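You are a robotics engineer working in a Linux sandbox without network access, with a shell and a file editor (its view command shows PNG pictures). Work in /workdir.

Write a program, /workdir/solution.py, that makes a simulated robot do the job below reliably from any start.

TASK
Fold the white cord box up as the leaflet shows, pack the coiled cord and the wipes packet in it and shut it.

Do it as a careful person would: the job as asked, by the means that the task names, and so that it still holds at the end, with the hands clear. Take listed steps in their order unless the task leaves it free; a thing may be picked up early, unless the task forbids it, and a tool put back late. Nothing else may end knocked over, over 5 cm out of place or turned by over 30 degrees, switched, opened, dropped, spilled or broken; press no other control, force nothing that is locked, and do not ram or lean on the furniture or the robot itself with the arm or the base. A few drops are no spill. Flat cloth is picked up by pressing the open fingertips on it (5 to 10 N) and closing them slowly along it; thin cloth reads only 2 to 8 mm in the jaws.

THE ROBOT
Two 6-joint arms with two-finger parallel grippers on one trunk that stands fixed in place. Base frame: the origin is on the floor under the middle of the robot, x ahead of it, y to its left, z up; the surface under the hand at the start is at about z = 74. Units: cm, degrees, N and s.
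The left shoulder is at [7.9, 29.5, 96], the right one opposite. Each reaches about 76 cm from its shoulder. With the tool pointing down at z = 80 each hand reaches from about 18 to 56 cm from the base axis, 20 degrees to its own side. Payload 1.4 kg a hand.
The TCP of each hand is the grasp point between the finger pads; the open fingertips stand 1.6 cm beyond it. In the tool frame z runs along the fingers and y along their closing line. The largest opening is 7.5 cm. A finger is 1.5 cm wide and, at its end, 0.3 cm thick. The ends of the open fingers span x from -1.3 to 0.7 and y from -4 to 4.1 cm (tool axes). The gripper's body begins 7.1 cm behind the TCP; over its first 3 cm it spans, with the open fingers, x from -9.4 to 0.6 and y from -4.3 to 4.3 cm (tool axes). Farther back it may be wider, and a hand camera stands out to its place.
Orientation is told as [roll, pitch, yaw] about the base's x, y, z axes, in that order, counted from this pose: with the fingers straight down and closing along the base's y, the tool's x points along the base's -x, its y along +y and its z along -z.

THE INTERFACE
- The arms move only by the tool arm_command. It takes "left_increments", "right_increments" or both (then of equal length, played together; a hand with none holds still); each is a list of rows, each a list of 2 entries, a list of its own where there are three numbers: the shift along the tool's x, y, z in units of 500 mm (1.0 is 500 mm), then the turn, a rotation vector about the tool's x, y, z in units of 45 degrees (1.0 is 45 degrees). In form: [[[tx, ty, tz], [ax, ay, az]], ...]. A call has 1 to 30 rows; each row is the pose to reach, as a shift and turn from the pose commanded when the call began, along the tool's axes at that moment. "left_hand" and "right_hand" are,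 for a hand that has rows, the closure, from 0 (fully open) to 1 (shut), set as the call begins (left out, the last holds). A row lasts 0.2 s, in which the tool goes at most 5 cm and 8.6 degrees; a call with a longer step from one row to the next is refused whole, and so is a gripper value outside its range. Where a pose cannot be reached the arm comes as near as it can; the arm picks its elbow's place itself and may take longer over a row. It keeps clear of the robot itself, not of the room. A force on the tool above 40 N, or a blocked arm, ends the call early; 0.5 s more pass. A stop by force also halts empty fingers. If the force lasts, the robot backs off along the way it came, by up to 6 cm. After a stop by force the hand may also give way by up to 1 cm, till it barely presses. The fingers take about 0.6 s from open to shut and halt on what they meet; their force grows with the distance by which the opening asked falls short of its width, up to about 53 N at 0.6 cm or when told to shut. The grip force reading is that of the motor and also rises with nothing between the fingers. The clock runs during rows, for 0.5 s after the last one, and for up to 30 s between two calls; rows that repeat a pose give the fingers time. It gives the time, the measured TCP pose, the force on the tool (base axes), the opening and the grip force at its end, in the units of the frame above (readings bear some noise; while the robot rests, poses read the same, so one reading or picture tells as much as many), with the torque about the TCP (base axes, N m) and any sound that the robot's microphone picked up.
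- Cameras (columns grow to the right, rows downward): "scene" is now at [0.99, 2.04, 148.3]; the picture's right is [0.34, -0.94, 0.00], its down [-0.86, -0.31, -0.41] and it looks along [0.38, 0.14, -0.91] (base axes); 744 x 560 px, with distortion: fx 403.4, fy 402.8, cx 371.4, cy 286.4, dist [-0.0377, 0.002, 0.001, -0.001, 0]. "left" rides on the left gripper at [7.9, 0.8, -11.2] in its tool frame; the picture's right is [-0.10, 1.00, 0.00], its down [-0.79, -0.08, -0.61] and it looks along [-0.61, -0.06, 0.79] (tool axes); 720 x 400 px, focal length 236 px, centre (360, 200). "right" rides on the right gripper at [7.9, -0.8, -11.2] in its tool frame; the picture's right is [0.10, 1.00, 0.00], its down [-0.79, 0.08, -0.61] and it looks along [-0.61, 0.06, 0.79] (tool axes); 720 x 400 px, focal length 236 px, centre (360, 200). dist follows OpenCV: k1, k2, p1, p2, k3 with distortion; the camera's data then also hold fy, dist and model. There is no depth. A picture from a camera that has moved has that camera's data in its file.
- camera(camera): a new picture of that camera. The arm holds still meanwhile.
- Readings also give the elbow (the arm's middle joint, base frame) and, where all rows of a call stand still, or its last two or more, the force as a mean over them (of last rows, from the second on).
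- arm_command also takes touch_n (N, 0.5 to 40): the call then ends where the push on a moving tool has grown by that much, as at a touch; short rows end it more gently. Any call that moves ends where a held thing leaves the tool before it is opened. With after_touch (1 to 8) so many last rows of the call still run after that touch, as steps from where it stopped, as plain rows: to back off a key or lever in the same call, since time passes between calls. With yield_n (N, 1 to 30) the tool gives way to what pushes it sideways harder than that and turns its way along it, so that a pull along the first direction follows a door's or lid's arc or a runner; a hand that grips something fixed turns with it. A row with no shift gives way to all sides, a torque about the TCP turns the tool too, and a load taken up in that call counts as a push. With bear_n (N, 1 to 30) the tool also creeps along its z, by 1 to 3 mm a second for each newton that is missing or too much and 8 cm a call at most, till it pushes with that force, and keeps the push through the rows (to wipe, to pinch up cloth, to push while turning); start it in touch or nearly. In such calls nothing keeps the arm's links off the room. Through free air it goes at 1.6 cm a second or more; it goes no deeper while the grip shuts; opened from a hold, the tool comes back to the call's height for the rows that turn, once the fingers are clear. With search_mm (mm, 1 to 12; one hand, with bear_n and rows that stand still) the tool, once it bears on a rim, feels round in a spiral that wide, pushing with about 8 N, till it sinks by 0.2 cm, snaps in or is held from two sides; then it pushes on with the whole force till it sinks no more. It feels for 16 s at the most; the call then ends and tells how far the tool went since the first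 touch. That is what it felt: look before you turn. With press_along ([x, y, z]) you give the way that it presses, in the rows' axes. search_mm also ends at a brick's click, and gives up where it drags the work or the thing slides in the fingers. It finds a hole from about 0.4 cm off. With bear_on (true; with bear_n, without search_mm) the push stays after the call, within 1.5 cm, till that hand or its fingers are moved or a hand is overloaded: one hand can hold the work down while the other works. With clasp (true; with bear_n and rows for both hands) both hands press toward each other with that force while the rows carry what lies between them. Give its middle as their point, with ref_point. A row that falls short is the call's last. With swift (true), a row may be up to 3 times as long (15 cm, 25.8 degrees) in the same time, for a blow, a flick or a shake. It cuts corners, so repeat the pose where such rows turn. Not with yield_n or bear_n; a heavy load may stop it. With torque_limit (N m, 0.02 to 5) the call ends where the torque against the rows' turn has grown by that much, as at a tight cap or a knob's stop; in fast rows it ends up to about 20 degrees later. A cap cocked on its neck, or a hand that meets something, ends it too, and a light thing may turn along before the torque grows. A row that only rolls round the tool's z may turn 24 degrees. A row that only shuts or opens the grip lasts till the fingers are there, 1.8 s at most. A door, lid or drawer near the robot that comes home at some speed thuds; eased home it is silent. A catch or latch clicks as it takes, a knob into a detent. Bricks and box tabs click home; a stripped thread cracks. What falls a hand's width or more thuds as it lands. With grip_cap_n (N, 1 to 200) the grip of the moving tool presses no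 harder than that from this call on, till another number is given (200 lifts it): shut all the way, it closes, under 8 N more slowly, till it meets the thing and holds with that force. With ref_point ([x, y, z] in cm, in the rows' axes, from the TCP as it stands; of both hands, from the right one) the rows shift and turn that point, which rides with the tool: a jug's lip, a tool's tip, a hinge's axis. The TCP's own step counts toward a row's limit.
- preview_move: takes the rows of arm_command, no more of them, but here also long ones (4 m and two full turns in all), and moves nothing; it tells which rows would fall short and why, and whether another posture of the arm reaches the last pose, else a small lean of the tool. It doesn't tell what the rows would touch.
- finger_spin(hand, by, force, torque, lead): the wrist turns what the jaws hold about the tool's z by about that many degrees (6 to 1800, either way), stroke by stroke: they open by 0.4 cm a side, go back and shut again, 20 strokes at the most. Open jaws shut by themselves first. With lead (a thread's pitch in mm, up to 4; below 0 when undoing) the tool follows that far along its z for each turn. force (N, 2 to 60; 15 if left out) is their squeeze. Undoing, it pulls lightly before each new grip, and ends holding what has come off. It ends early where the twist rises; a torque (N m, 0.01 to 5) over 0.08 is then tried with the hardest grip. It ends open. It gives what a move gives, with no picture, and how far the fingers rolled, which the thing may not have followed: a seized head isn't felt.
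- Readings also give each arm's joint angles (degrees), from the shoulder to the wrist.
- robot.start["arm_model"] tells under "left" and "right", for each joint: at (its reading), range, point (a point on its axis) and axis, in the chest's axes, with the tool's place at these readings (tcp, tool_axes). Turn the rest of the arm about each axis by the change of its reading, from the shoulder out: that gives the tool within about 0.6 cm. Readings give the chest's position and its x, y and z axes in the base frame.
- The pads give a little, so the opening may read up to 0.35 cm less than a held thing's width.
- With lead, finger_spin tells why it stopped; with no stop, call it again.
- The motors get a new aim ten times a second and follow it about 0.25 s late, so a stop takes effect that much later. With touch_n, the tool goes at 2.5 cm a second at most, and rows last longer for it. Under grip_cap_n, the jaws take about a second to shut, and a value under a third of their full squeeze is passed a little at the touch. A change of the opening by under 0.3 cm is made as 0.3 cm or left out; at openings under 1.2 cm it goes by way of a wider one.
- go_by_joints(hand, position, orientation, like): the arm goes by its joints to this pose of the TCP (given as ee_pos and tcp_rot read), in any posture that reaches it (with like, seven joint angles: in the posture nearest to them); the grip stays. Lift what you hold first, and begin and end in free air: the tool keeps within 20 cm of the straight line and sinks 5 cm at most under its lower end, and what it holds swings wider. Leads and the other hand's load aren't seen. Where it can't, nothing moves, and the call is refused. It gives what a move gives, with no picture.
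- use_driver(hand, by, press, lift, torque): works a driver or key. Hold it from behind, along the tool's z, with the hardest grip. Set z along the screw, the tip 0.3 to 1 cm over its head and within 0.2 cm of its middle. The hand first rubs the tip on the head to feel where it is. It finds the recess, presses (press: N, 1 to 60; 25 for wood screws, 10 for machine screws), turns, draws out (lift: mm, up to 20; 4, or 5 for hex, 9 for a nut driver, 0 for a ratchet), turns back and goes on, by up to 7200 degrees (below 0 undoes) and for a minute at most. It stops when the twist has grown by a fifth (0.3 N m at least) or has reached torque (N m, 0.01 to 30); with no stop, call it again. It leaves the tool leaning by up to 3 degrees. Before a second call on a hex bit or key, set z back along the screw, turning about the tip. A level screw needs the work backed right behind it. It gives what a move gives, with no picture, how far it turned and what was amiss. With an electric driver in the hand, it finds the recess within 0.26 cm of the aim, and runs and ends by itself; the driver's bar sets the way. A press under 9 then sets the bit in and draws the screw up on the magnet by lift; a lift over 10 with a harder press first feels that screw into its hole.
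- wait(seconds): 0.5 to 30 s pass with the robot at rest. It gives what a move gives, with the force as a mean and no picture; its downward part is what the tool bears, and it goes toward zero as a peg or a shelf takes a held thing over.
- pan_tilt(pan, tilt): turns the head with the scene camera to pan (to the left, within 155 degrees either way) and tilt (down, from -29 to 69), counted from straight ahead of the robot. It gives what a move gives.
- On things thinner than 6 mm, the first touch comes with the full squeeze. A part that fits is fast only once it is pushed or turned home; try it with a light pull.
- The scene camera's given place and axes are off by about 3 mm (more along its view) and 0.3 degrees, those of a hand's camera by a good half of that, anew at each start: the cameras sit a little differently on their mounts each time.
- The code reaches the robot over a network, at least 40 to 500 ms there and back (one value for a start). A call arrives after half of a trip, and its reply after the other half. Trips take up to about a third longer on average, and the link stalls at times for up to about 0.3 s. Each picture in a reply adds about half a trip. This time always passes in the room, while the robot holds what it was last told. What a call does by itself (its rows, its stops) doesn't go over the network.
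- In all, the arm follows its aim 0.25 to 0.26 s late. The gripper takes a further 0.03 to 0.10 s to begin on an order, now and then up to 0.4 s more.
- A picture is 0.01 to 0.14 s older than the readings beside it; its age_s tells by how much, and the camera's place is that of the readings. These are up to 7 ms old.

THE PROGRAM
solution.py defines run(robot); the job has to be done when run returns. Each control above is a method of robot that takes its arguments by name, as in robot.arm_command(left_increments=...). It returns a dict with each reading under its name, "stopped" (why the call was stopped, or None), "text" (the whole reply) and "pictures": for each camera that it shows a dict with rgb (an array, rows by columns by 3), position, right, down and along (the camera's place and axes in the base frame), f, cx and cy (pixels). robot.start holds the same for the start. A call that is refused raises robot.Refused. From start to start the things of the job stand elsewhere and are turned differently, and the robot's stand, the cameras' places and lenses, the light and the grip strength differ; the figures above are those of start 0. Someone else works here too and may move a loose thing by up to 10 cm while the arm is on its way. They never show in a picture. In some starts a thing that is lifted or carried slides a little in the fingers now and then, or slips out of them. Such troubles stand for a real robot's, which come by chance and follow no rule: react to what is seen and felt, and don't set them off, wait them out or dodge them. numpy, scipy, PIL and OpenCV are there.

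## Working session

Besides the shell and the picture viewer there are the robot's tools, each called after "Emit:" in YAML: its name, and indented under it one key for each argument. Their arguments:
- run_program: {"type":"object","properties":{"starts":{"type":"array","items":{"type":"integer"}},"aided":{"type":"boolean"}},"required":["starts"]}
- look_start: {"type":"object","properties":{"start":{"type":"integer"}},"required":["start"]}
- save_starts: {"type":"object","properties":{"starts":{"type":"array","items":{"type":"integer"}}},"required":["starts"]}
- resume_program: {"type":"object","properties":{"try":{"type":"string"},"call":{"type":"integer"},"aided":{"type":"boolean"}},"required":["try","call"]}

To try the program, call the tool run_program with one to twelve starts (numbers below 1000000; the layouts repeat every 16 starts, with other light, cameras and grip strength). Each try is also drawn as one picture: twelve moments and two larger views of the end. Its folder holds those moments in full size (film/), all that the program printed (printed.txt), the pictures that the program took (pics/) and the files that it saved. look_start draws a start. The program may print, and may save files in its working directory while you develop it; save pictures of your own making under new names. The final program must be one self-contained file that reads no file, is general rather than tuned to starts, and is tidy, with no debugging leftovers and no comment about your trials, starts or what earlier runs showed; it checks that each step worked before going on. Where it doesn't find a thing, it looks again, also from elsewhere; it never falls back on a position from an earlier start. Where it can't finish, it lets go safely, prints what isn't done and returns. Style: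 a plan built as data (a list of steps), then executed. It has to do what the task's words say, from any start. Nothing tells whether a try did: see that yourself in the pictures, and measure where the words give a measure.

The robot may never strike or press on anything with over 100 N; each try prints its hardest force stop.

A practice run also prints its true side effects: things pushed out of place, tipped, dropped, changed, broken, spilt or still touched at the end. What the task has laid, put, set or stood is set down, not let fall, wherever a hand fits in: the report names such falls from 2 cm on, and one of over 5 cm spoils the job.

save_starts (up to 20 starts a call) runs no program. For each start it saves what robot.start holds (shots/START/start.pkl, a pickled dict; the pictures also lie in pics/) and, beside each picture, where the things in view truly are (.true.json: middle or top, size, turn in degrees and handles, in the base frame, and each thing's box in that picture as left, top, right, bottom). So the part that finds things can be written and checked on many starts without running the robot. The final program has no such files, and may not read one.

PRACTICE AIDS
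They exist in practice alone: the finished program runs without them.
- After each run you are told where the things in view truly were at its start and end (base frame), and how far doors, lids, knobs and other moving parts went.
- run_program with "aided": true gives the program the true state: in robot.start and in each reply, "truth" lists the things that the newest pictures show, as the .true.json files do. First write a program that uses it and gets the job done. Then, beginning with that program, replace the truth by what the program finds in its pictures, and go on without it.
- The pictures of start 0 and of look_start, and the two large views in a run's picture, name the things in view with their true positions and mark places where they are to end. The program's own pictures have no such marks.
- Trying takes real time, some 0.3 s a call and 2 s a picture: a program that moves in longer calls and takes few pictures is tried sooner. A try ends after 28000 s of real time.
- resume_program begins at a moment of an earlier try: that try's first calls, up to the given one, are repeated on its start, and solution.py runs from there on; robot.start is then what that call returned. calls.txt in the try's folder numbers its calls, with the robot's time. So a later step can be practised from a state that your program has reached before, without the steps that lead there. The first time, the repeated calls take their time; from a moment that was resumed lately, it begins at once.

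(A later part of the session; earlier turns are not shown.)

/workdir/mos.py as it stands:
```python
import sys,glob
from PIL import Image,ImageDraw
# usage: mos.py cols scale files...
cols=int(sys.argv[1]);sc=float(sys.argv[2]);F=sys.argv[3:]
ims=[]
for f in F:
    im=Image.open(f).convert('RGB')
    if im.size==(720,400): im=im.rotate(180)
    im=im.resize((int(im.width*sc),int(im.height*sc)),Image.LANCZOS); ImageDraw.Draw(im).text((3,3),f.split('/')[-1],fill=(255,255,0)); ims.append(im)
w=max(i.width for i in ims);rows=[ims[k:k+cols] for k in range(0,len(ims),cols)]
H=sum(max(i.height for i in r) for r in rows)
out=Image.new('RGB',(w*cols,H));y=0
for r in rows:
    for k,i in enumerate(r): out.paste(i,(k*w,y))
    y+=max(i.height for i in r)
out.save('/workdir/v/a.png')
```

View /workdir/runs/095_start166/film.png

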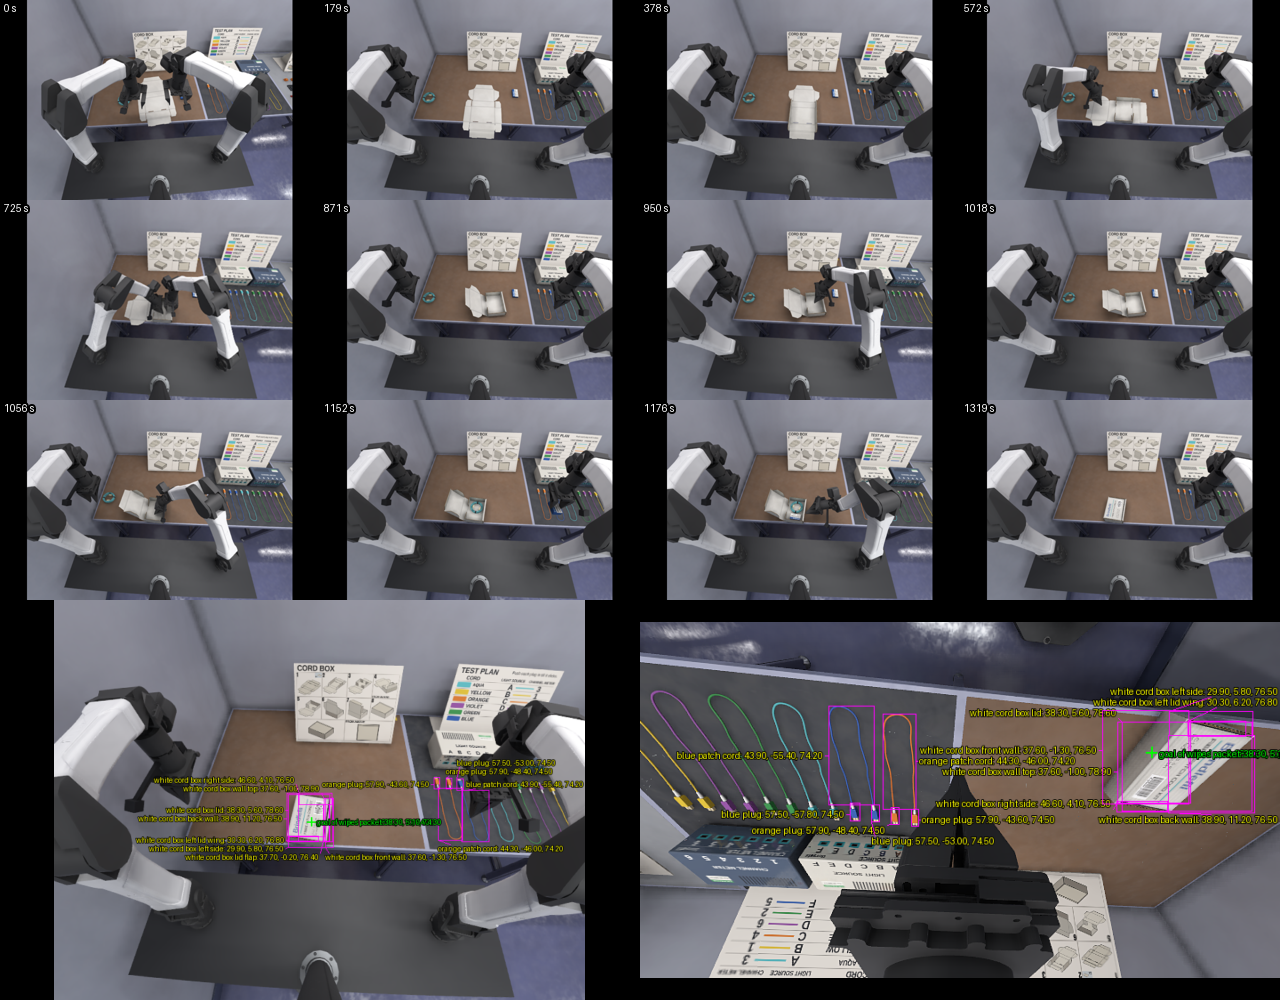

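```bash
cd /workdir && python3 mos.py 3 0.6 runs/095_start138/pics/713_scene.png runs/095_start138/pics/717_left.png runs/095_start138/pics/731_scene.png runs/095_start138/pics/733_left.png runs/095_start138/pics/739_left.png runs/095_start138/pics/749_scene.png runs/095_start142/pics/850_scene.png runs/095_start142/pics/854_right.png runs/095_start142/pics/864_scene.png runs/095_start142/pics/868_right.png runs/095_start142/pics/872_right.png runs/095_start142/pics/886_scene.png; sed -n 200,300p src/h_pack.py; sed -n 712,740p runs/095_start138/calls.txt | cut -c1-220; sed -n 850,876p runs/095_start142/calls.txt | cut -c1-220
```

```text
        self.come_over(side, lying @ grip, grips={side: thing.opening})
        for _ in range(4):
            self.follow(side, [self.within_reach(side, up(7) @ lying @ grip)], step=3, swing=8)
            before, lying = lying, self.spot_thing(name, self.rig.hand_view(side))
            expect(lying is not None, "the %s no longer lie there" % name)
            if close_to(before, lying @ flat_pose(0, 0, 180), 2, 30):
                lying = lying @ flat_pose(0, 0, 180)
            if close_to(before, lying, 2, 30):
                break
        tool = self.within_reach(side, lying @ grip)
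        self.follow(side, [self.within_reach(side, up(3) @ tool)])
        self.rig.settle(side)
        self.follow(side, [tool], step=1.0)
        self.rig.grip(side, 0, grip_cap_n=12)
        self.check_held(name)
        self.taken_from, self.rig.carrying = (side, tool), True
        self.rise(side, 8)
        return inverse(lying) @ tool

    def check_held(self, name):
        thing = THINGS[name]
        expect(-0.6 < self.rig.arms[thing.side].width - thing.width < 0.6, "the hand does not hold the " + name)

    def put_down(self, name, tool, opening):
        side = THINGS[name].side
        self.come_over(side, tool)
        self.check_held(name)
        self.rig.settle(side)
        self.follow(side, [self.within_reach(side, tool)], step=1.0)
        self.release(side, opening)
        self.aside()

    def release(self, side, opening):
        self.taken_from, self.rig.carrying = None, False
        self.rig.grip(side, opening, grip_cap_n=200)
        self.rise(side)

    def is_packed(self, name):
        """Whether enough of the thing's colour shows over the box's floor, in the last picture or through a hand."""
        floor = on_map(panel_corners(self.box, {})[:1])
        return any(view.from_above(view.teal if name == "cord" else view.bluish, 1.8)[floor].sum() * CELL ** 2 > THINGS[name].shows
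                   for view in chain([self.view], map(self.rig.hand_view, HANDS)))

    def pack(self, name):
        thing = THINGS[name]
        if name in self.loose:
            self.loose.remove(name)
        elif self.is_packed(name):
            return
        grip = self.pick_up(name, self.find(name), thing.pitch)
        self.aside()
        self.check_held(name)
        self.locate()
        self.put_down(name, self.box @ thing.packed @ grip, thing.width + thing.leeway)
        self.locate()
        expect(self.is_packed(name), "the %s did not end in the box" % name)

    def cord_in_box(self):
        """Where the coil's middle lies in the box frame."""
        found = find_cord(self.view, CARD)
        expect(found is not None, "the cord cannot be seen")
        return (inverse(self.box) @ found)[:2, 3]

    def tidy_cord(self):
        """Leave room for the lid's wing: push the coil off the side wall with the shut fingers, from within."""
        u, v = self.cord_in_box()
        if v > CORD_LIMIT:
            return
        side, inner = "left", CORD_RADIUS - CORD_WALL / 2 - 0.6
        first, last = (self.box @ finger_pose((u, at, 0.8), lean(0, 0, 180)) for at in (v + 1, THINGS["cord"].packed[1, 3] + inner + 0.3))
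        self.come_over(side, first, grips={side: 0})
        self.rig.settle(side)
        self.follow(side, [self.within_reach(side, tool) for tool in (first, last)], step=0.6)
        self.rig.settle(side)
        self.aside()
        self.locate()
        expect(self.cord_in_box()[1] > CORD_LIMIT, "the cord lies against the side")

    def let_go(self):
        """After a failed step: put back what is carried, free the fingers, and take the hands aside."""
        pushing = [side for side, arm in self.rig.arms.items() if arm.push.any()]
        self.rig.start_over()
        for side in sorted(pushing, key=lambda side: side == self.rig.holder):
            self.follow(side, [self.rig.target[side]])
        if self.taken_from:
            side, tool = self.taken_from
            self.rig.carrying = False
            if self.rig.grip(side, 0) > 0.5:
                self.aside(side)
                self.come_over(side, tool)
                self.follow(side, [tool], step=1.0)
            self.release(side, min(7.5, self.rig.arms[side].width + 2))
        for side, arm in self.rig.arms.items():
            if tip_height(self.rig.target[side]) < 21:
                if arm.width > 0.08:
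                    self.rig.grip(side, min(7.5, arm.width + 3.5), grip_cap_n=200)
                self.withdraw(side, 7)
        self.aside()

    def go_home(self, side):
        self.rig.go_home(side, ASIDE[side][:3, 3])
712 1078.6 s arm_command
713 1079.7 s arm_command
714 1081.8 s arm_command
715 1083.7 s arm_command
716 1085.2 s arm_command
717 1087.1 s arm_command
718 1090.5 s arm_command
719 1090.6 s camera
720 1091.0 s camera
721 1094.2 s arm_command
722 1095.2 s arm_command
723 1096.5 s wait
724 1096.7 s camera
725 1098.0 s arm_command
726 1099.1 s arm_command
727 1100.2 s arm_command
728 1101.3 s arm_command
729 1102.4 s arm_command
730 1103.5 s arm_command
731 1104.8 s arm_command
732 1108.0 s arm_command
733 1109.5 s arm_command
734 1110.9 s arm_command
735 1113.4 s arm_command
736 1113.5 s camera
737 1117.4 s arm_command
738 1118.6 s arm_command
739 1120.7 s arm_command
740 1122.3 s arm_command
850 1179.8 s camera
851 1180.0 s camera
852 1180.2 s camera
853 1183.0 s arm_command
854 1183.0 s camera
855 1184.7 s arm_command
856 1185.7 s arm_command
857 1186.7 s arm_command
858 1188.5 s arm_command
859 1188.6 s preview_move
860 1191.2 s arm_command
861 1191.2 s preview_move
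862 1192.2 s arm_command
863 1192.3 s preview_move
864 1193.3 s arm_command
865 1193.4 s preview_move
866 1197.6 s arm_command
867 1197.7 s preview_move
868 1200.3 s arm_command
869 1200.4 s preview_move
870 1201.6 s arm_command
871 1201.6 s preview_move
872 1202.6 s arm_command
873 1202.7 s preview_move
874 1203.7 s arm_command
875 1203.8 s preview_move
876 1205.6 s arm_command
```

View /workdir/v/a.png

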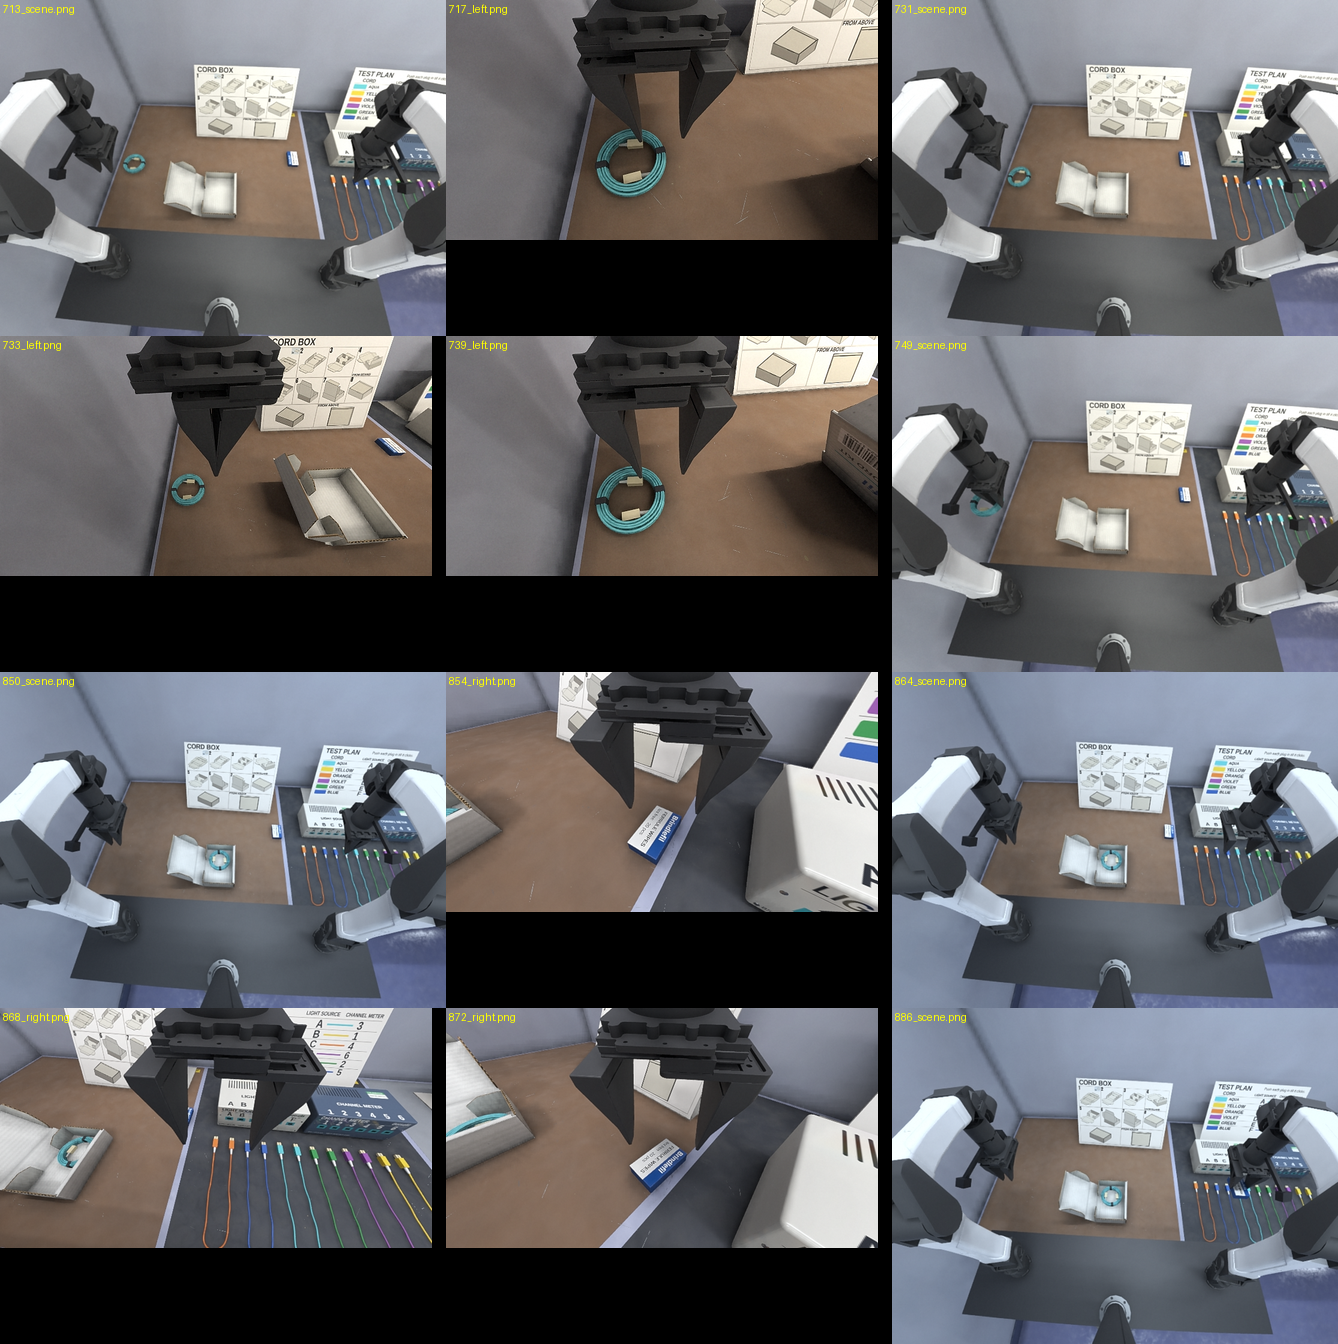

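Emit:
run_program:
  starts: [145,146,147,148,149,500001,500002,500003,500004,500005,500000,500006]

```text
start 145: the program ran to its end; ended at 1445 s after 841 calls; force stops 0; side effects: none; picture: runs/096_start145/film.png
truly, at the start (base frame, cm): white cord box middle [40.3, -8.0, 74.1], turned -82.0 degrees; coiled cord middle [55.3, 22.2, 74.8], turned 104.0 degrees; white cord box inside top [40.4, -7.9, 74.3], turned -82.0 degrees; wipes packet middle [39.9, -31.7, 74.8], turned -30.0 degrees; white cord box right front ear middle [33.0, -19.8, 74.1], turned to -0.0 degrees (shut 90.0, open 0.0); white cord box right side middle [41.8, -18.6, 74.1], turned to -0.0 degrees (shut 90.0, open 0.0); white cord box left front ear middle [30.0, 1.5, 74.1], turned to -0.0 degrees (shut 90.0, open 0.0); white cord box wall top middle [29.0, -9.5, 74.1], turned to -0.0 degrees (shut 90.0, open 0.0); white cord box front wall middle [31.7, -9.2, 74.1], turned to -0.0 degrees (shut 90.0, open 0.0); white cord box inner wall middle [26.4, -9.9, 74.1], turned to -0.0 degrees (shut 90.0, open 0.0); white cord box left side middle [38.7, 2.7, 74.1], turned to 0.0 degrees (shut 90.0, open 0.0); white cord box right back ear middle [50.2, -17.4, 74.1], turned to 0.0 degrees (shut 90.0, open 0.0); orange patch cord middle [39.3, -46.0, 74.2]; white cord box left back ear middle [47.2, 3.9, 74.1], turned to 0.0 degrees (shut 90.0, open 0.0); white cord box back wall middle [48.8, -6.7, 74.1], turned to -0.0 degrees (shut 90.0, open 0.0); white cord box right lid wing middle [58.4, -15.2, 74.1], turned to 0.0 degrees (shut 90.0, open 0.0)
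truly, at the end (base frame, cm): coiled cord middle [36.9, 3.8, 75.1], turned -13.0 degrees; white cord box inside top [34.2, 4.0, 74.3], turned 0.0 degrees; orange patch cord middle [39.3, -46.0, 74.2]; blue patch cord middle [38.9, -55.4, 74.2]; white cord box back wall middle [34.2, 10.2, 76.5], turned to 87.4 degrees (shut 90.0, open 0.0); orange plug middle [52.9, -43.6, 74.5], turned -90.0 degrees; orange plug middle [52.9, -48.4, 74.5], turned -90.0 degrees; white cord box lid middle [34.2, 4.5, 78.7], turned to 93.7 degrees (shut 90.0, open 0.0); white cord box left lid wing middle [26.2, 4.3, 77.0], turned to 88.3 degrees (shut 90.0, open 0.0); blue plug middle [52.5, -53.0, 74.5], turned -90.0 degrees; white cord box left side middle [25.8, 3.9, 76.5], turned to 89.4 degrees (shut 90.0, open 0.0); white cord box wall top middle [34.2, -2.1, 78.9], turned to 82.7 degrees (shut 90.0, open 0.0); white cord box front wall middle [34.2, -2.5, 76.5], turned to 89.4 degrees (shut 90.0, open 0.0); blue plug middle [52.5, -57.8, 74.5], turned -90.0 degrees; white cord box right side middle [42.6, 3.8, 76.5], turned to 89.4 degrees (shut 90.0, open 0.0); white cord box inner wall middle [34.2, -1.8, 76.6], turned to 96.4 degrees (shut 90.0, open 0.0)
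truly, parts that move: white cord box right front ear turns from 90 (shut) to 0 (open) degrees: -0 at the start, -9.5 to 157 on the way, 89.6 at the end; white cord box right side turns from 90 (shut) to 0 (open) degrees: -0 at the start, -0 to 139.1 on the way, 89.4 at the end; white cord box left front ear turns from 90 (shut) to 0 (open) degrees: -0 at the start, -7 to 161.5 on the way, 89.6 at the end; white cord box wall top turns from 90 (shut) to 0 (open) degrees: -0 at the start, -0 to 97.3 on the way, 82.7 at the end; white cord box front wall turns from 90 (shut) to 0 (open) degrees: -0 at the start, -0 to 93.1 on the way, 89.4 at the end; white cord box inner wall turns from 90 (shut) to 0 (open) degrees: -0 at the start, -0 to 108.1 on the way, 96.4 at the end; white cord box left side turns from 90 (shut) to 0 (open) degrees: 0 at the start, -0.2 to 137.9 on the way, 89.4 at the end; white cord box right back ear turns from 90 (shut) to 0 (open) degrees: 0 at the start, -9.4 to 164 on the way, 89.3 at the end
The box is folded, packed and shut.

start 146: the program ran to its end; ended at 1234 s after 908 calls; force stops 0; side effects: none; picture: runs/096_start146/film.png
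truly, at the start (base frame, cm): white cord box middle [28.9, -1.9, 74.1], turned -56.0 degrees; coiled cord middle [34.3, 25.5, 74.8], turned -40.0 degrees; white cord box inside top [29.0, -1.8, 74.3], turned -56.0 degrees; wipes packet middle [48.9, -13.5, 74.8], turned -96.0 degrees; white cord box right side middle [34.8, -10.8, 74.1], turned to -0.0 degrees (shut 90.0, open 0.0); white cord box left lid wing middle [37.7, 15.6, 74.1], turned to 0.0 degrees (shut 90.0, open 0.0); white cord box right front ear middle [27.5, -15.7, 74.1], turned to -0.0 degrees (shut 90.0, open 0.0); white cord box left back ear middle [30.1, 11.8, 74.1], turned to 0.0 degrees (shut 90.0, open 0.0); white cord box right back ear middle [42.0, -6.1, 74.1], turned to 0.0 degrees (shut 90.0, open 0.0); white cord box lid middle [42.8, 7.4, 74.1], turned to -0.0 degrees (shut 90.0, open 0.0); white cord box front wall middle [21.7, -6.7, 74.1], turned to -0.0 degrees (shut 90.0, open 0.0); white cord box left side middle [22.9, 7.1, 74.1], turned to 0.0 degrees (shut 90.0, open 0.0); white cord box back wall middle [36.1, 2.9, 74.1], turned to -0.0 degrees (shut 90.0, open 0.0); white cord box lid flap middle [49.2, 11.6, 74.1], turned to 0.0 degrees (shut 90.0, open 0.0); white cord box wall top middle [19.4, -8.1, 74.1], turned to -0.0 degrees (shut 90.0, open 0.0); white cord box inner wall middle [17.2, -9.6, 74.1], turned to -0.0 degrees (shut 90.0, open 0.0)
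truly, at the end (base frame, cm): coiled cord middle [36.9, 4.3, 75.1], turned 165.0 degrees; white cord box inside top [33.9, 3.8, 74.3], turned 0.0 degrees; orange patch cord middle [29.3, -41.0, 74.2]; orange plug middle [42.9, -38.6, 74.5], turned -90.0 degrees; orange plug middle [42.9, -43.4, 74.5], turned -90.0 degrees; blue patch cord middle [28.9, -50.4, 74.2]; blue plug middle [42.5, -48.0, 74.5], turned -90.0 degrees; blue plug middle [42.5, -52.8, 74.5], turned -90.0 degrees; white cord box back wall middle [33.9, 10.0, 76.5], turned to 87.6 degrees (shut 90.0, open 0.0); teal plug middle [42.9, -57.4, 74.5], turned -90.0 degrees; light source middle [56.8, -51.0, 78.6], turned -90.0 degrees; white cord box lid middle [33.9, 4.4, 78.6], turned to 95.0 degrees (shut 90.0, open 0.0); white cord box left lid wing middle [25.9, 4.2, 76.8], turned to 88.3 degrees (shut 90.0, open 0.0); white cord box left side middle [25.5, 3.7, 76.5], turned to 89.7 degrees (shut 90.0, open 0.0); white cord box wall top middle [33.9, -2.3, 78.9], turned to 84.1 degrees (shut 90.0, open 0.0); white cord box right side middle [42.3, 3.6, 76.5], turned to 89.7 degrees (shut 90.0, open 0.0)
truly, parts that move: white cord box right side turns from 90 (shut) to 0 (open) degrees: -0 at the start, -0 to 139.6 on the way, 89.7 at the end; white cord box left lid wing turns from 90 (shut) to 0 (open) degrees: 0 at the start, 0 to 151.7 on the way, 88.3 at the end; white cord box right front ear turns from 90 (shut) to 0 (open) degrees: -0 at the start, -10.5 to 158.3 on the way, 89.6 at the end; white cord box left back ear turns from 90 (shut) to 0 (open) degrees: 0 at the start, -11.2 to 164 on the way, 89.4 at the end; white cord box right back ear turns from 90 (shut) to 0 (open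) degrees: 0 at the start, -10.5 to 158.8 on the way, 89.4 at the end; white cord box lid turns from 90 (shut) to 0 (open) degrees: -0 at the start, -3.7 to 95 on the way, 95 at the end; white cord box front wall turns from 90 (shut) to 0 (open) degrees: -0 at the start, -0 to 92.7 on the way, 89.4 at the end; white cord box left side turns from 90 (shut) to 0 (open) degrees: 0 at the start, -0.2 to 139.9 on the way, 89.7 at the end
The box is folded, packed and shut.

start 147: the program ran to its end; ended at 1361 s after 875 calls; force stops 0; side effects: none; picture: runs/096_start147/film.png
truly, at the start (base frame, cm): white cord box middle [38.4, 0.4, 74.1], turned -83.0 degrees; coiled cord middle [37.5, 36.1, 74.8], turned -126.0 degrees; white cord box inside top [38.6, 0.5, 74.3], turned -83.0 degrees; wipes packet middle [40.2, -20.8, 74.8], turned -157.0 degrees; blue patch cord middle [33.9, -45.4, 74.2]; blue plug middle [47.5, -47.8, 74.5], turned -90.0 degrees; teal plug middle [47.9, -52.4, 74.5], turned -90.0 degrees; orange patch cord middle [34.3, -36.0, 74.2]; blue plug middle [47.5, -43.0, 74.5], turned -90.0 degrees; orange plug middle [47.9, -38.4, 74.5], turned -90.0 degrees; white cord box left side middle [37.0, 11.1, 74.1], turned to -0.0 degrees (shut 90.0, open 0.0); white cord box left front ear middle [28.3, 10.0, 74.1], turned to -0.0 degrees (shut 90.0, open 0.0); orange plug middle [47.9, -33.6, 74.5], turned -90.0 degrees; green plug middle [47.5, -66.6, 74.5], turned -90.0 degrees; white cord box left back ear middle [45.5, 12.2, 74.1], turned to 0.0 degrees (shut 90.0, open 0.0); purple patch cord middle [34.3, -73.6, 74.2]
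truly, at the end (base frame, cm): coiled cord middle [37.0, 4.0, 75.1], turned 156.0 degrees; white cord box inside top [34.4, 4.4, 74.3], turned 0.0 degrees; orange patch cord middle [34.3, -36.0, 74.2]; blue patch cord middle [33.9, -45.4, 74.2]; orange plug middle [47.9, -33.6, 74.5], turned -90.0 degrees; orange plug middle [47.9, -38.4, 74.5], turned -90.0 degrees; blue plug middle [47.5, -43.0, 74.5], turned -90.0 degrees; blue plug middle [47.5, -47.8, 74.5], turned -90.0 degrees; white cord box back wall middle [34.3, 10.6, 76.5], turned to 87.4 degrees (shut 90.0, open 0.0); teal plug middle [47.9, -52.4, 74.5], turned -90.0 degrees; white cord box lid middle [34.4, 5.0, 78.7], turned to 94.0 degrees (shut 90.0, open 0.0); white cord box left lid wing middle [26.4, 4.7, 77.0], turned to 88.5 degrees (shut 90.0, open 0.0); white cord box wall top middle [34.4, -1.7, 78.9], turned to 83.2 degrees (shut 90.0, open 0.0); white cord box left side middle [25.9, 4.2, 76.5], turned to 89.4 degrees (shut 90.0, open 0.0); light source middle [61.8, -46.0, 78.6], turned -90.0 degrees; white cord box front wall middle [34.4, -2.0, 76.5], turned to 89.4 degrees (shut 90.0, open 0.0)
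truly, parts that move: white cord box left side turns from 90 (shut) to 0 (open) degrees: -0 at the start, -0.2 to 138.8 on the way, 89.4 at the end; white cord box left front ear turns from 90 (shut) to 0 (open) degrees: -0 at the start, -9 to 161.5 on the way, 89.6 at the end; white cord box left back ear turns from 90 (shut) to 0 (open) degrees: 0 at the start, -9 to 162.9 on the way, 89.3 at the end; white cord box right front ear turns from 90 (shut) to 0 (open) degrees: -0 at the start, -10.7 to 156.2 on the way, 89.6 at the end; white cord box right side turns from 90 (shut) to 0 (open) degrees: -0 at the start, -0 to 139.6 on the way, 89.4 at the end; white cord box back wall turns from 90 (shut) to 0 (open) degrees: -0 at the start, -10.8 to 90.6 on the way, 87.4 at the end; white cord box front wall turns from 90 (shut) to 0 (open) degrees: -0 at the start, -0 to 92.9 on the way, 89.4 at the end; white cord box wall top turns from 90 (shut) to 0 (open) degrees: -0 at the start, -0 to 97.8 on the way, 83.2 at the end
The box is folded, packed and shut.

start 148: the program ran to its end; ended at 1106 s after 846 calls; force stops 0; side effects: none; picture: runs/096_start148/film.png
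truly, at the start (base frame, cm): white cord box middle [37.6, 4.7, 74.1], turned -91.0 degrees; coiled cord middle [48.0, 26.0, 74.8], turned 103.0 degrees; white cord box inside top [37.8, 4.7, 74.3], turned -91.0 degrees; wipes packet middle [33.4, -21.0, 74.8], turned 142.0 degrees; white cord box left side middle [37.7, 15.5, 74.1], turned to -0.0 degrees (shut 90.0, open 0.0); white cord box right front ear middle [28.6, -6.0, 74.1], turned to -0.0 degrees (shut 90.0, open 0.0); white cord box right side middle [37.5, -6.1, 74.1], turned to -0.0 degrees (shut 90.0, open 0.0); white cord box left front ear middle [28.9, 15.5, 74.1], turned to -0.0 degrees (shut 90.0, open 0.0); white cord box left back ear middle [46.3, 15.3, 74.1], turned to 0.0 degrees (shut 90.0, open 0.0); white cord box right back ear middle [46.0, -6.1, 74.1], turned to 0.0 degrees (shut 90.0, open 0.0); white cord box front wall middle [29.0, 4.8, 74.1], turned to -0.0 degrees (shut 90.0, open 0.0); white cord box wall top middle [26.3, 4.8, 74.1], turned to -0.0 degrees (shut 90.0, open 0.0); white cord box back wall middle [46.2, 4.6, 74.1], turned to -0.0 degrees (shut 90.0, open 0.0); white cord box inner wall middle [23.6, 4.8, 74.1], turned to 0.0 degrees (shut 90.0, open 0.0); white cord box left lid wing middle [54.7, 14.2, 74.1], turned to 0.0 degrees (shut 90.0, open 0.0); white cord box lid middle [54.3, 4.5, 74.1], turned to -0.0 degrees (shut 90.0, open 0.0)
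truly, at the end (base frame, cm): coiled cord middle [36.3, 3.8, 75.1], turned -13.0 degrees; white cord box inside top [33.9, 3.6, 74.3], turned -1.0 degrees; orange patch cord middle [34.3, -41.0, 74.2]; blue patch cord middle [33.9, -50.4, 74.2]; orange plug middle [47.9, -38.6, 74.5], turned -90.0 degrees; orange plug middle [47.9, -43.4, 74.5], turned -90.0 degrees; blue plug middle [47.5, -48.0, 74.5], turned -90.0 degrees; white cord box back wall middle [34.0, 9.8, 76.5], turned to 87.5 degrees (shut 90.0, open 0.0); blue plug middle [47.5, -52.8, 74.5], turned -90.0 degrees; white cord box lid middle [33.9, 4.2, 78.6], turned to 95.2 degrees (shut 90.0, open 0.0); teal plug middle [47.9, -57.4, 74.5], turned -90.0 degrees; white cord box left lid wing middle [25.9, 4.0, 76.8], turned to 87.7 degrees (shut 90.0, open 0.0); white cord box left side middle [25.5, 3.5, 76.5], turned to 89.7 degrees (shut 90.0, open 0.0); white cord box wall top middle [33.8, -2.5, 78.9], turned to 83.3 degrees (shut 90.0, open 0.0); white cord box right lid wing middle [41.9, 3.9, 76.8], turned to 87.7 degrees (shut 90.0, open 0.0); white cord box right side middle [42.3, 3.4, 76.5], turned to 89.7 degrees (shut 90.0, open 0.0)
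truly, parts that move: white cord box left side turns from 90 (shut) to 0 (open) degrees: -0 at the start, -0.2 to 140 on the way, 89.7 at the end; white cord box right front ear turns from 90 (shut) to 0 (open) degrees: -0 at the start, -13.8 to 156.5 on the way, 89.6 at the end; white cord box right side turns from 90 (shut) to 0 (open) degrees: -0 at the start, -0 to 141.1 on the way, 89.7 at the end; white cord box left front ear turns from 90 (shut) to 0 (open) degrees: -0 at the start, -11.4 to 163.2 on the way, 89.6 at the end; white cord box left back ear turns from 90 (shut) to 0 (open) degrees: 0 at the start, -11.4 to 163.1 on the way, 89.4 at the end; white cord box right back ear turns from 90 (shut) to 0 (open) degrees: 0 at the start, -13.8 to 163.3 on the way, 89.4 at the end; white cord box front wall turns from 90 (shut) to 0 (open) degrees: -0 at the start, -0.1 to 92.5 on the way, 89.4 at the end; white cord box wall top turns from 90 (shut) to 0 (open) degrees: -0 at the start, -0 to 97.6 on the way, 83.3 at the end
The box is folded, packed and shut.

start 149: the program ran to its end; ended at 1199 s after 830 calls; force stops 1, the hardest at 40 N; side effects: none; picture: runs/096_start149/film.png
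truly, at the start (base frame, cm): white cord box middle [32.9, 7.2, 74.1], turned -84.0 degrees; coiled cord middle [30.1, 31.1, 74.8], turned 142.0 degrees; white cord box inside top [33.0, 7.2, 74.3], turned -84.0 degrees; wipes packet middle [37.2, -19.1, 74.8], turned -38.0 degrees; white cord box right front ear middle [25.2, -4.5, 74.1], turned to -0.0 degrees (shut 90.0, open 0.0); white cord box right side middle [34.0, -3.5, 74.1], turned to -0.0 degrees (shut 90.0, open 0.0); white cord box left side middle [31.7, 17.9, 74.1], turned to -0.0 degrees (shut 90.0, open 0.0); white cord box front wall middle [24.3, 6.2, 74.1], turned to -0.0 degrees (shut 90.0, open 0.0); white cord box wall top middle [21.6, 6.0, 74.1], turned to -0.0 degrees (shut 90.0, open 0.0); white cord box left back ear middle [40.2, 18.8, 74.1], turned to 0.0 degrees (shut 90.0, open 0.0); white cord box inner wall middle [19.0, 5.7, 74.1], turned to 0.0 degrees (shut 90.0, open 0.0); white cord box left front ear middle [22.9, 16.9, 74.1], turned to -0.0 degrees (shut 90.0, open 0.0); white cord box right back ear middle [42.5, -2.6, 74.1], turned to 0.0 degrees (shut 90.0, open 0.0); white cord box back wall middle [41.4, 8.1, 74.1], turned to -0.0 degrees (shut 90.0, open 0.0); white cord box left lid wing middle [48.7, 18.6, 74.1], turned to 0.0 degrees (shut 90.0, open 0.0); white cord box lid middle [49.5, 8.9, 74.1], turned to -0.0 degrees (shut 90.0, open 0.0)
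truly, at the end (base frame, cm): coiled cord middle [36.5, 3.6, 75.1], turned -14.0 degrees; white cord box inside top [33.8, 3.8, 74.3], turned 0.0 degrees; blue patch cord middle [28.9, -40.4, 74.2]; orange patch cord middle [29.3, -31.0, 74.2]; blue plug middle [42.5, -38.0, 74.5], turned -90.0 degrees; orange plug middle [42.9, -33.4, 74.5], turned -90.0 degrees; blue plug middle [42.5, -42.8, 74.5], turned -90.0 degrees; orange plug middle [42.9, -28.6, 74.5], turned -90.0 degrees; teal plug middle [42.9, -47.4, 74.5], turned -90.0 degrees; white cord box back wall middle [33.8, 10.0, 76.5], turned to 87.5 degrees (shut 90.0, open 0.0); light source middle [56.8, -41.0, 78.6], turned -90.0 degrees; white cord box lid middle [33.8, 4.4, 78.6], turned to 95.1 degrees (shut 90.0, open 0.0); green plug middle [42.5, -61.6, 74.5], turned -90.0 degrees; white cord box left lid wing middle [25.8, 4.2, 76.8], turned to 88.7 degrees (shut 90.0, open 0.0); white cord box left side middle [25.4, 3.7, 76.5], turned to 89.7 degrees (shut 90.0, open 0.0); white cord box wall top middle [33.8, -2.3, 78.9], turned to 82.9 degrees (shut 90.0, open 0.0)
truly, parts that move: white cord box right front ear turns from 90 (shut) to 0 (open) degrees: -0 at the start, -8.2 to 158.1 on the way, 89.6 at the end; white cord box right side turns from 90 (shut) to 0 (open) degrees: -0 at the start, -0 to 138.5 on the way, 89.7 at the end; white cord box left side turns from 90 (shut) to 0 (open) degrees: -0 at the start, -0.2 to 138 on the way, 89.7 at the end; white cord box front wall turns from 90 (shut) to 0 (open) degrees: -0 at the start, -0 to 93 on the way, 89.4 at the end; white cord box wall top turns from 90 (shut) to 0 (open) degrees: -0 at the start, -0 to 97.5 on the way, 82.9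 at the end; white cord box left back ear turns from 90 (shut) to 0 (open) degrees: 0 at the start, -7.1 to 162.6 on the way, 89.3 at the end; white cord box inner wall turns from 90 (shut) to 0 (open) degrees: 0 at the start, 0 to 108.3 on the way, 96.2 at the end; white cord box left front ear turns from 90 (shut) to 0 (open) degrees: -0 at the start, -7.2 to 163.5 on the way, 89.6 at the end
The box is folded, packed and shut.

start 500001: the program ran to its end; ended at 1393 s after 857 calls; force stops 0; side effects: none; picture: runs/096_start500001/film.png
truly, at the start (base frame, cm): white cord box middle [40.3, -8.0, 74.1], turned -82.0 degrees; coiled cord middle [55.3, 22.2, 74.8], turned 104.0 degrees; white cord box inside top [40.4, -7.9, 74.3], turned -82.0 degrees; wipes packet middle [39.9, -31.7, 74.8], turned -30.0 degrees; white cord box right front ear middle [33.0, -19.8, 74.1], turned to -0.0 degrees (shut 90.0, open 0.0); white cord box wall top middle [29.0, -9.5, 74.1], turned to -0.0 degrees (shut 90.0, open 0.0); white cord box inner wall middle [26.4, -9.9, 74.1], turned to -0.0 degrees (shut 90.0, open 0.0); white cord box front wall middle [31.7, -9.2, 74.1], turned to -0.0 degrees (shut 90.0, open 0.0); white cord box right side middle [41.8, -18.6, 74.1], turned to -0.0 degrees (shut 90.0, open 0.0); white cord box left front ear middle [30.0, 1.5, 74.1], turned to -0.0 degrees (shut 90.0, open 0.0); white cord box left side middle [38.7, 2.7, 74.1], turned to 0.0 degrees (shut 90.0, open 0.0); white cord box right back ear middle [50.2, -17.4, 74.1], turned to 0.0 degrees (shut 90.0, open 0.0); white cord box back wall middle [48.8, -6.7, 74.1], turned to -0.0 degrees (shut 90.0, open 0.0); white cord box left back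 ear middle [47.2, 3.9, 74.1], turned to 0.0 degrees (shut 90.0, open 0.0); white cord box right lid wing middle [58.4, -15.2, 74.1], turned to 0.0 degrees (shut 90.0, open 0.0); white cord box lid middle [56.8, -5.6, 74.1], turned to -0.0 degrees (shut 90.0, open 0.0)
truly, at the end (base frame, cm): coiled cord middle [37.0, 3.8, 75.1], turned -15.0 degrees; white cord box inside top [34.3, 3.9, 74.3], turned 0.0 degrees; orange patch cord middle [39.3, -46.0, 74.2]; blue patch cord middle [38.9, -55.4, 74.2]; white cord box back wall middle [34.3, 10.1, 76.5], turned to 87.4 degrees (shut 90.0, open 0.0); orange plug middle [52.9, -43.6, 74.5], turned -90.0 degrees; orange plug middle [52.9, -48.4, 74.5], turned -90.0 degrees; white cord box lid middle [34.3, 4.4, 78.6], turned to 94.5 degrees (shut 90.0, open 0.0); blue plug middle [52.5, -53.0, 74.5], turned -90.0 degrees; white cord box left lid wing middle [26.3, 4.2, 76.9], turned to 88.7 degrees (shut 90.0, open 0.0); white cord box left side middle [25.8, 3.7, 76.5], turned to 89.6 degrees (shut 90.0, open 0.0); white cord box wall top middle [34.3, -2.2, 78.9], turned to 83.0 degrees (shut 90.0, open 0.0); blue plug middle [52.5, -57.8, 74.5], turned -90.0 degrees; white cord box front wall middle [34.3, -2.6, 76.5], turned to 89.4 degrees (shut 90.0, open 0.0); white cord box right side middle [42.7, 3.7, 76.5], turned to 89.6 degrees (shut 90.0, open 0.0); white cord box inner wall middle [34.3, -1.9, 76.6], turned to 96.1 degrees (shut 90.0, open 0.0)
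truly, parts that move: white cord box right front ear turns from 90 (shut) to 0 (open) degrees: -0 at the start, -10.1 to 154.2 on the way, 89.6 at the end; white cord box wall top turns from 90 (shut) to 0 (open) degrees: -0 at the start, -0 to 97.7 on the way, 83 at the end; white cord box inner wall turns from 90 (shut) to 0 (open) degrees: -0 at the start, -0 to 108.4 on the way, 96.1 at the end; white cord box front wall turns from 90 (shut) to 0 (open) degrees: -0 at the start, -0 to 92.9 on the way, 89.4 at the end; white cord box right side turns from 90 (shut) to 0 (open) degrees: -0 at the start, -0 to 139.4 on the way, 89.6 at the end; white cord box left front ear turns from 90 (shut) to 0 (open) degrees: -0 at the start, -10.5 to 163.5 on the way, 89.6 at the end; white cord box left side turns from 90 (shut) to 0 (open) degrees: 0 at the start, -0.2 to 139.5 on the way, 89.6 at the end; white cord box right back ear turns from 90 (shut) to 0 (open) degrees: 0 at the start, -10.1 to 163.9 on the way, 89.3 at the end
The box is folded, packed and shut.

start 500002: the program ran to its end; ended at 1035 s after 670 calls; force stops 0; side effects: none; picture: runs/096_start500002/film.png
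truly, at the start (base frame, cm): white cord box middle [28.9, -1.9, 74.1], turned -56.0 degrees; coiled cord middle [34.3, 25.5, 74.8], turned -40.0 degrees; white cord box inside top [29.0, -1.8, 74.3], turned -56.0 degrees; wipes packet middle [48.9, -13.4, 74.8], turned -96.0 degrees; white cord box left back ear middle [30.1, 11.8, 74.1], turned to 0.0 degrees (shut 90.0, open 0.0); white cord box left lid wing middle [37.7, 15.6, 74.1], turned to 0.0 degrees (shut 90.0, open 0.0); orange patch cord middle [29.3, -41.0, 74.2]; blue patch cord middle [28.9, -50.4, 74.2]; white cord box left side middle [22.9, 7.1, 74.1], turned to 0.0 degrees (shut 90.0, open 0.0); white cord box back wall middle [36.1, 2.9, 74.1], turned to -0.0 degrees (shut 90.0, open 0.0); white cord box lid middle [42.8, 7.4, 74.1], turned to -0.0 degrees (shut 90.0, open 0.0); blue plug middle [42.5, -48.0, 74.5], turned -90.0 degrees; orange plug middle [42.9, -43.4, 74.5], turned -90.0 degrees; orange plug middle [42.9, -38.6, 74.5], turned -90.0 degrees; blue plug middle [42.5, -52.8, 74.5], turned -90.0 degrees; white cord box lid flap middle [49.2, 11.6, 74.1], turned to 0.0 degrees (shut 90.0, open 0.0)
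truly, at the end (base frame, cm): white cord box middle [43.4, -8.0, 74.1], turned 9.0 degrees; coiled cord middle [46.6, 42.1, 74.8], turned -104.0 degrees; white cord box inside top [43.3, -7.8, 74.3], turned 9.0 degrees; wipes packet middle [52.4, -21.8, 74.8], turned 180.0 degrees; orange patch cord middle [29.3, -41.0, 74.2]; orange plug middle [42.9, -38.6, 74.5], turned -90.0 degrees; blue patch cord middle [28.9, -50.4, 74.2]; orange plug middle [42.9, -43.4, 74.5], turned -90.0 degrees; white cord box lid flap middle [39.8, 14.7, 80.1], turned to 1.2 degrees (shut 90.0, open 0.0); blue plug middle [42.5, -48.0, 74.5], turned -90.0 degrees; white cord box left front ear middle [38.8, -14.7, 76.6], turned to 89.6 degrees (shut 90.0, open 0.0); white cord box wall top middle [44.3, -13.9, 78.9], turned to 80.9 degrees (shut 90.0, open 0.0); blue plug middle [42.5, -52.8, 74.5], turned -90.0 degrees; white cord box front wall middle [44.3, -14.2, 76.5], turned to 89.5 degrees (shut 90.0, open 0.0); white cord box inner wall middle [44.2, -13.5, 76.6], turned to 98.1 degrees (shut 90.0, open 0.0); white cord box left side middle [35.0, -9.3, 76.5], turned to 88.7 degrees (shut 90.0, open 0.0)
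truly, parts that move: white cord box left back ear turns from 90 (shut) to 0 (open) degrees: 0 at the start, -9.7 to 162.5 on the way, 90.3 at the end; white cord box left lid wing turns from 90 (shut) to 0 (open) degrees: 0 at the start, 0 to 0.7 on the way, 0.5 at the end; white cord box left side turns from 90 (shut) to 0 (open) degrees: 0 at the start, -0.2 to 139.2 on the way, 88.7 at the end; white cord box back wall turns from 90 (shut) to 0 (open) degrees: -0 at the start, -12.1 to 11.7 on the way, 0 at the end; white cord box lid turns from 90 (shut) to 0 (open) degrees: -0 at the start, -0.7 to 26.1 on the way, 26.1 at the end; white cord box lid flap turns from 90 (shut) to 0 (open) degrees: 0 at the start, 0 to 1.2 on the way, 1.2 at the end; white cord box right front ear turns from 90 (shut) to 0 (open) degrees: -0 at the start, -8 to 157.3 on the way, 89.6 at the end; white cord box right side turns from 90 (shut) to 0 (open) degrees: -0 at the start, -0 to 138.3 on the way, 88.7 at the end
Could not raise the back wall and the lid: the back wall rests at -2 degrees.
Could not raise the back wall and the lid: the back wall rests at -4 degrees.
Could not raise the back wall and the lid: the back wall rests at -3 degrees.
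Could not raise the back wall and the lid: the back wall rests at -3 degrees.
Not done: raise the back wall and the lid; fold the lid's right wing; fold the lid's left wing; fold the lid's flap; pack the cord; pack the wipes; leave room for the lid's wings; shut the lid.

start 500003: the program ran to its end; ended at 1135 s after 856 calls; force stops 0; side effects: none; picture: runs/096_start500003/film.png
truly, at the start (base frame, cm): white cord box middle [38.4, 0.4, 74.1], turned -83.0 degrees; coiled cord middle [37.5, 36.1, 74.8], turned -126.0 degrees; white cord box inside top [38.6, 0.5, 74.3], turned -83.0 degrees; wipes packet middle [40.2, -20.8, 74.8], turned -157.0 degrees; white cord box left side middle [37.0, 11.1, 74.1], turned to -0.0 degrees (shut 90.0, open 0.0); white cord box left front ear middle [28.3, 10.0, 74.1], turned to -0.0 degrees (shut 90.0, open 0.0); white cord box left back ear middle [45.5, 12.2, 74.1], turned to 0.0 degrees (shut 90.0, open 0.0); blue patch cord middle [33.9, -45.4, 74.2]; orange patch cord middle [34.3, -36.0, 74.2]; white cord box front wall middle [29.9, -0.7, 74.1], turned to -0.0 degrees (shut 90.0, open 0.0); white cord box back wall middle [47.0, 1.6, 74.1], turned to -0.0 degrees (shut 90.0, open 0.0); white cord box left lid wing middle [54.0, 12.2, 74.1], turned to 0.0 degrees (shut 90.0, open 0.0); white cord box wall top middle [27.2, -1.0, 74.1], turned to -0.0 degrees (shut 90.0, open 0.0); white cord box inner wall middle [24.6, -1.4, 74.1], turned to 0.0 degrees (shut 90.0, open 0.0); blue plug middle [47.5, -43.0, 74.5], turned -90.0 degrees; blue plug middle [47.5, -47.8, 74.5], turned -90.0 degrees
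truly, at the end (base frame, cm): coiled cord middle [36.9, 3.5, 75.1], turned 165.0 degrees; white cord box inside top [34.3, 3.8, 74.3], turned 0.0 degrees; orange patch cord middle [34.3, -36.0, 74.2]; blue patch cord middle [33.9, -45.4, 74.2]; orange plug middle [47.9, -33.6, 74.5], turned -90.0 degrees; orange plug middle [47.9, -38.4, 74.5], turned -90.0 degrees; blue plug middle [47.5, -43.0, 74.5], turned -90.0 degrees; blue plug middle [47.5, -47.8, 74.5], turned -90.0 degrees; white cord box back wall middle [34.3, 10.0, 76.5], turned to 87.4 degrees (shut 90.0, open 0.0); teal plug middle [47.9, -52.4, 74.5], turned -90.0 degrees; white cord box lid middle [34.3, 4.3, 78.7], turned to 94.4 degrees (shut 90.0, open 0.0); white cord box left lid wing middle [26.3, 4.1, 76.9], turned to 88.3 degrees (shut 90.0, open 0.0); light source middle [61.8, -46.0, 78.6], turned -90.0 degrees; white cord box left side middle [25.8, 3.6, 76.5], turned to 89.5 degrees (shut 90.0, open 0.0); white cord box wall top middle [34.2, -2.3, 78.9], turned to 82.6 degrees (shut 90.0, open 0.0); white cord box front wall middle [34.2, -2.7, 76.5], turned to 89.4 degrees (shut 90.0, open 0.0)
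truly, parts that move: white cord box left side turns from 90 (shut) to 0 (open) degrees: -0 at the start, -0.2 to 139.2 on the way, 89.5 at the end; white cord box left front ear turns from 90 (shut) to 0 (open) degrees: -0 at the start, -9.8 to 161.3 on the way, 89.6 at the end; white cord box left back ear turns from 90 (shut) to 0 (open) degrees: 0 at the start, -9.7 to 164.1 on the way, 89.4 at the end; white cord box front wall turns from 90 (shut) to 0 (open) degrees: -0 at the start, -0 to 92.9 on the way, 89.4 at the end; white cord box back wall turns from 90 (shut) to 0 (open) degrees: -0 at the start, -9.1 to 90.6 on the way, 87.4 at the end; white cord box left lid wing turns from 90 (shut) to 0 (open) degrees: 0 at the start, 0 to 148.7 on the way, 88.3 at the end; white cord box wall top turns from 90 (shut) to 0 (open) degrees: -0 at the start, -0 to 98.4 on the way, 82.6 at the end; white cord box inner wall turns from 90 (shut) to 0 (open) degrees: 0 at the start, 0 to 110.1 on the way, 96.4 at the end
The box is folded, packed and shut.

start 500004: the program ran to its end; ended at 1202 s after 849 calls; force stops 0; side effects: none; picture: runs/096_start500004/film.png
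truly, at the start (base frame, cm): white cord box middle [37.6, 4.7, 74.1], turned -91.0 degrees; coiled cord middle [48.0, 26.0, 74.8], turned 103.0 degrees; white cord box inside top [37.8, 4.7, 74.3], turned -91.0 degrees; wipes packet middle [33.4, -21.0, 74.8], turned 142.0 degrees; white cord box right front ear middle [28.6, -6.0, 74.1], turned to -0.0 degrees (shut 90.0, open 0.0); white cord box right side middle [37.5, -6.1, 74.1], turned to -0.0 degrees (shut 90.0, open 0.0); white cord box front wall middle [29.0, 4.8, 74.1], turned to -0.0 degrees (shut 90.0, open 0.0); white cord box right back ear middle [46.0, -6.1, 74.1], turned to 0.0 degrees (shut 90.0, open 0.0); white cord box left side middle [37.7, 15.5, 74.1], turned to -0.0 degrees (shut 90.0, open 0.0); white cord box left front ear middle [28.9, 15.5, 74.1], turned to -0.0 degrees (shut 90.0, open 0.0); white cord box wall top middle [26.3, 4.8, 74.1], turned to -0.0 degrees (shut 90.0, open 0.0); white cord box inner wall middle [23.6, 4.8, 74.1], turned to 0.0 degrees (shut 90.0, open 0.0); white cord box left back ear middle [46.3, 15.3, 74.1], turned to 0.0 degrees (shut 90.0, open 0.0); white cord box back wall middle [46.2, 4.6, 74.1], turned to -0.0 degrees (shut 90.0, open 0.0); white cord box right lid wing middle [54.5, -5.2, 74.1], turned to 0.0 degrees (shut 90.0, open 0.0); white cord box lid middle [54.3, 4.5, 74.1], turned to -0.0 degrees (shut 90.0, open 0.0)
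truly, at the end (base frame, cm): coiled cord middle [36.6, 3.6, 75.1], turned -14.0 degrees; white cord box inside top [33.9, 3.5, 74.3], turned 0.0 degrees; orange patch cord middle [34.3, -41.0, 74.2]; blue patch cord middle [33.9, -50.4, 74.2]; orange plug middle [47.9, -38.6, 74.5], turned -90.0 degrees; orange plug middle [47.9, -43.4, 74.5], turned -90.0 degrees; blue plug middle [47.5, -48.0, 74.5], turned -90.0 degrees; white cord box back wall middle [33.9, 9.7, 76.5], turned to 87.5 degrees (shut 90.0, open 0.0); blue plug middle [47.5, -52.8, 74.5], turned -90.0 degrees; white cord box lid middle [33.9, 4.1, 78.6], turned to 94.8 degrees (shut 90.0, open 0.0); teal plug middle [47.9, -57.4, 74.5], turned -90.0 degrees; white cord box left lid wing middle [25.9, 3.8, 76.9], turned to 88.6 degrees (shut 90.0, open 0.0); white cord box left side middle [25.5, 3.3, 76.5], turned to 89.6 degrees (shut 90.0, open 0.0); white cord box wall top middle [33.9, -2.6, 78.9], turned to 84.3 degrees (shut 90.0, open 0.0); white cord box right lid wing middle [41.9, 3.9, 76.9], turned to 88.4 degrees (shut 90.0, open 0.0); white cord box front wall middle [33.9, -2.9, 76.5], turned to 89.4 degrees (shut 90.0, open 0.0)
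truly, parts that move: white cord box right front ear turns from 90 (shut) to 0 (open) degrees: -0 at the start, -9.7 to 155.3 on the way, 89.6 at the end; white cord box right side turns from 90 (shut) to 0 (open) degrees: -0 at the start, -0 to 139.2 on the way, 89.6 at the end; white cord box front wall turns from 90 (shut) to 0 (open) degrees: -0 at the start, -0 to 93.2 on the way, 89.4 at the end; white cord box right back ear turns from 90 (shut) to 0 (open) degrees: 0 at the start, -9.7 to 163.2 on the way, 89.3 at the end; white cord box left side turns from 90 (shut) to 0 (open) degrees: -0 at the start, -0.2 to 138.6 on the way, 89.6 at the end; white cord box left front ear turns from 90 (shut) to 0 (open) degrees: -0 at the start, -8.5 to 163.7 on the way, 89.6 at the end; white cord box wall top turns from 90 (shut) to 0 (open) degrees: -0 at the start, -0 to 98.1 on the way, 84.3 at the end; white cord box inner wall turns from 90 (shut) to 0 (open) degrees: 0 at the start, 0 to 100.5 on the way, 94.8 at the end
The box is folded, packed and shut.

start 500005: the program ran to its end; ended at 1358 s after 828 calls; force stops 0; side effects: none; picture: runs/096_start500005/film.png
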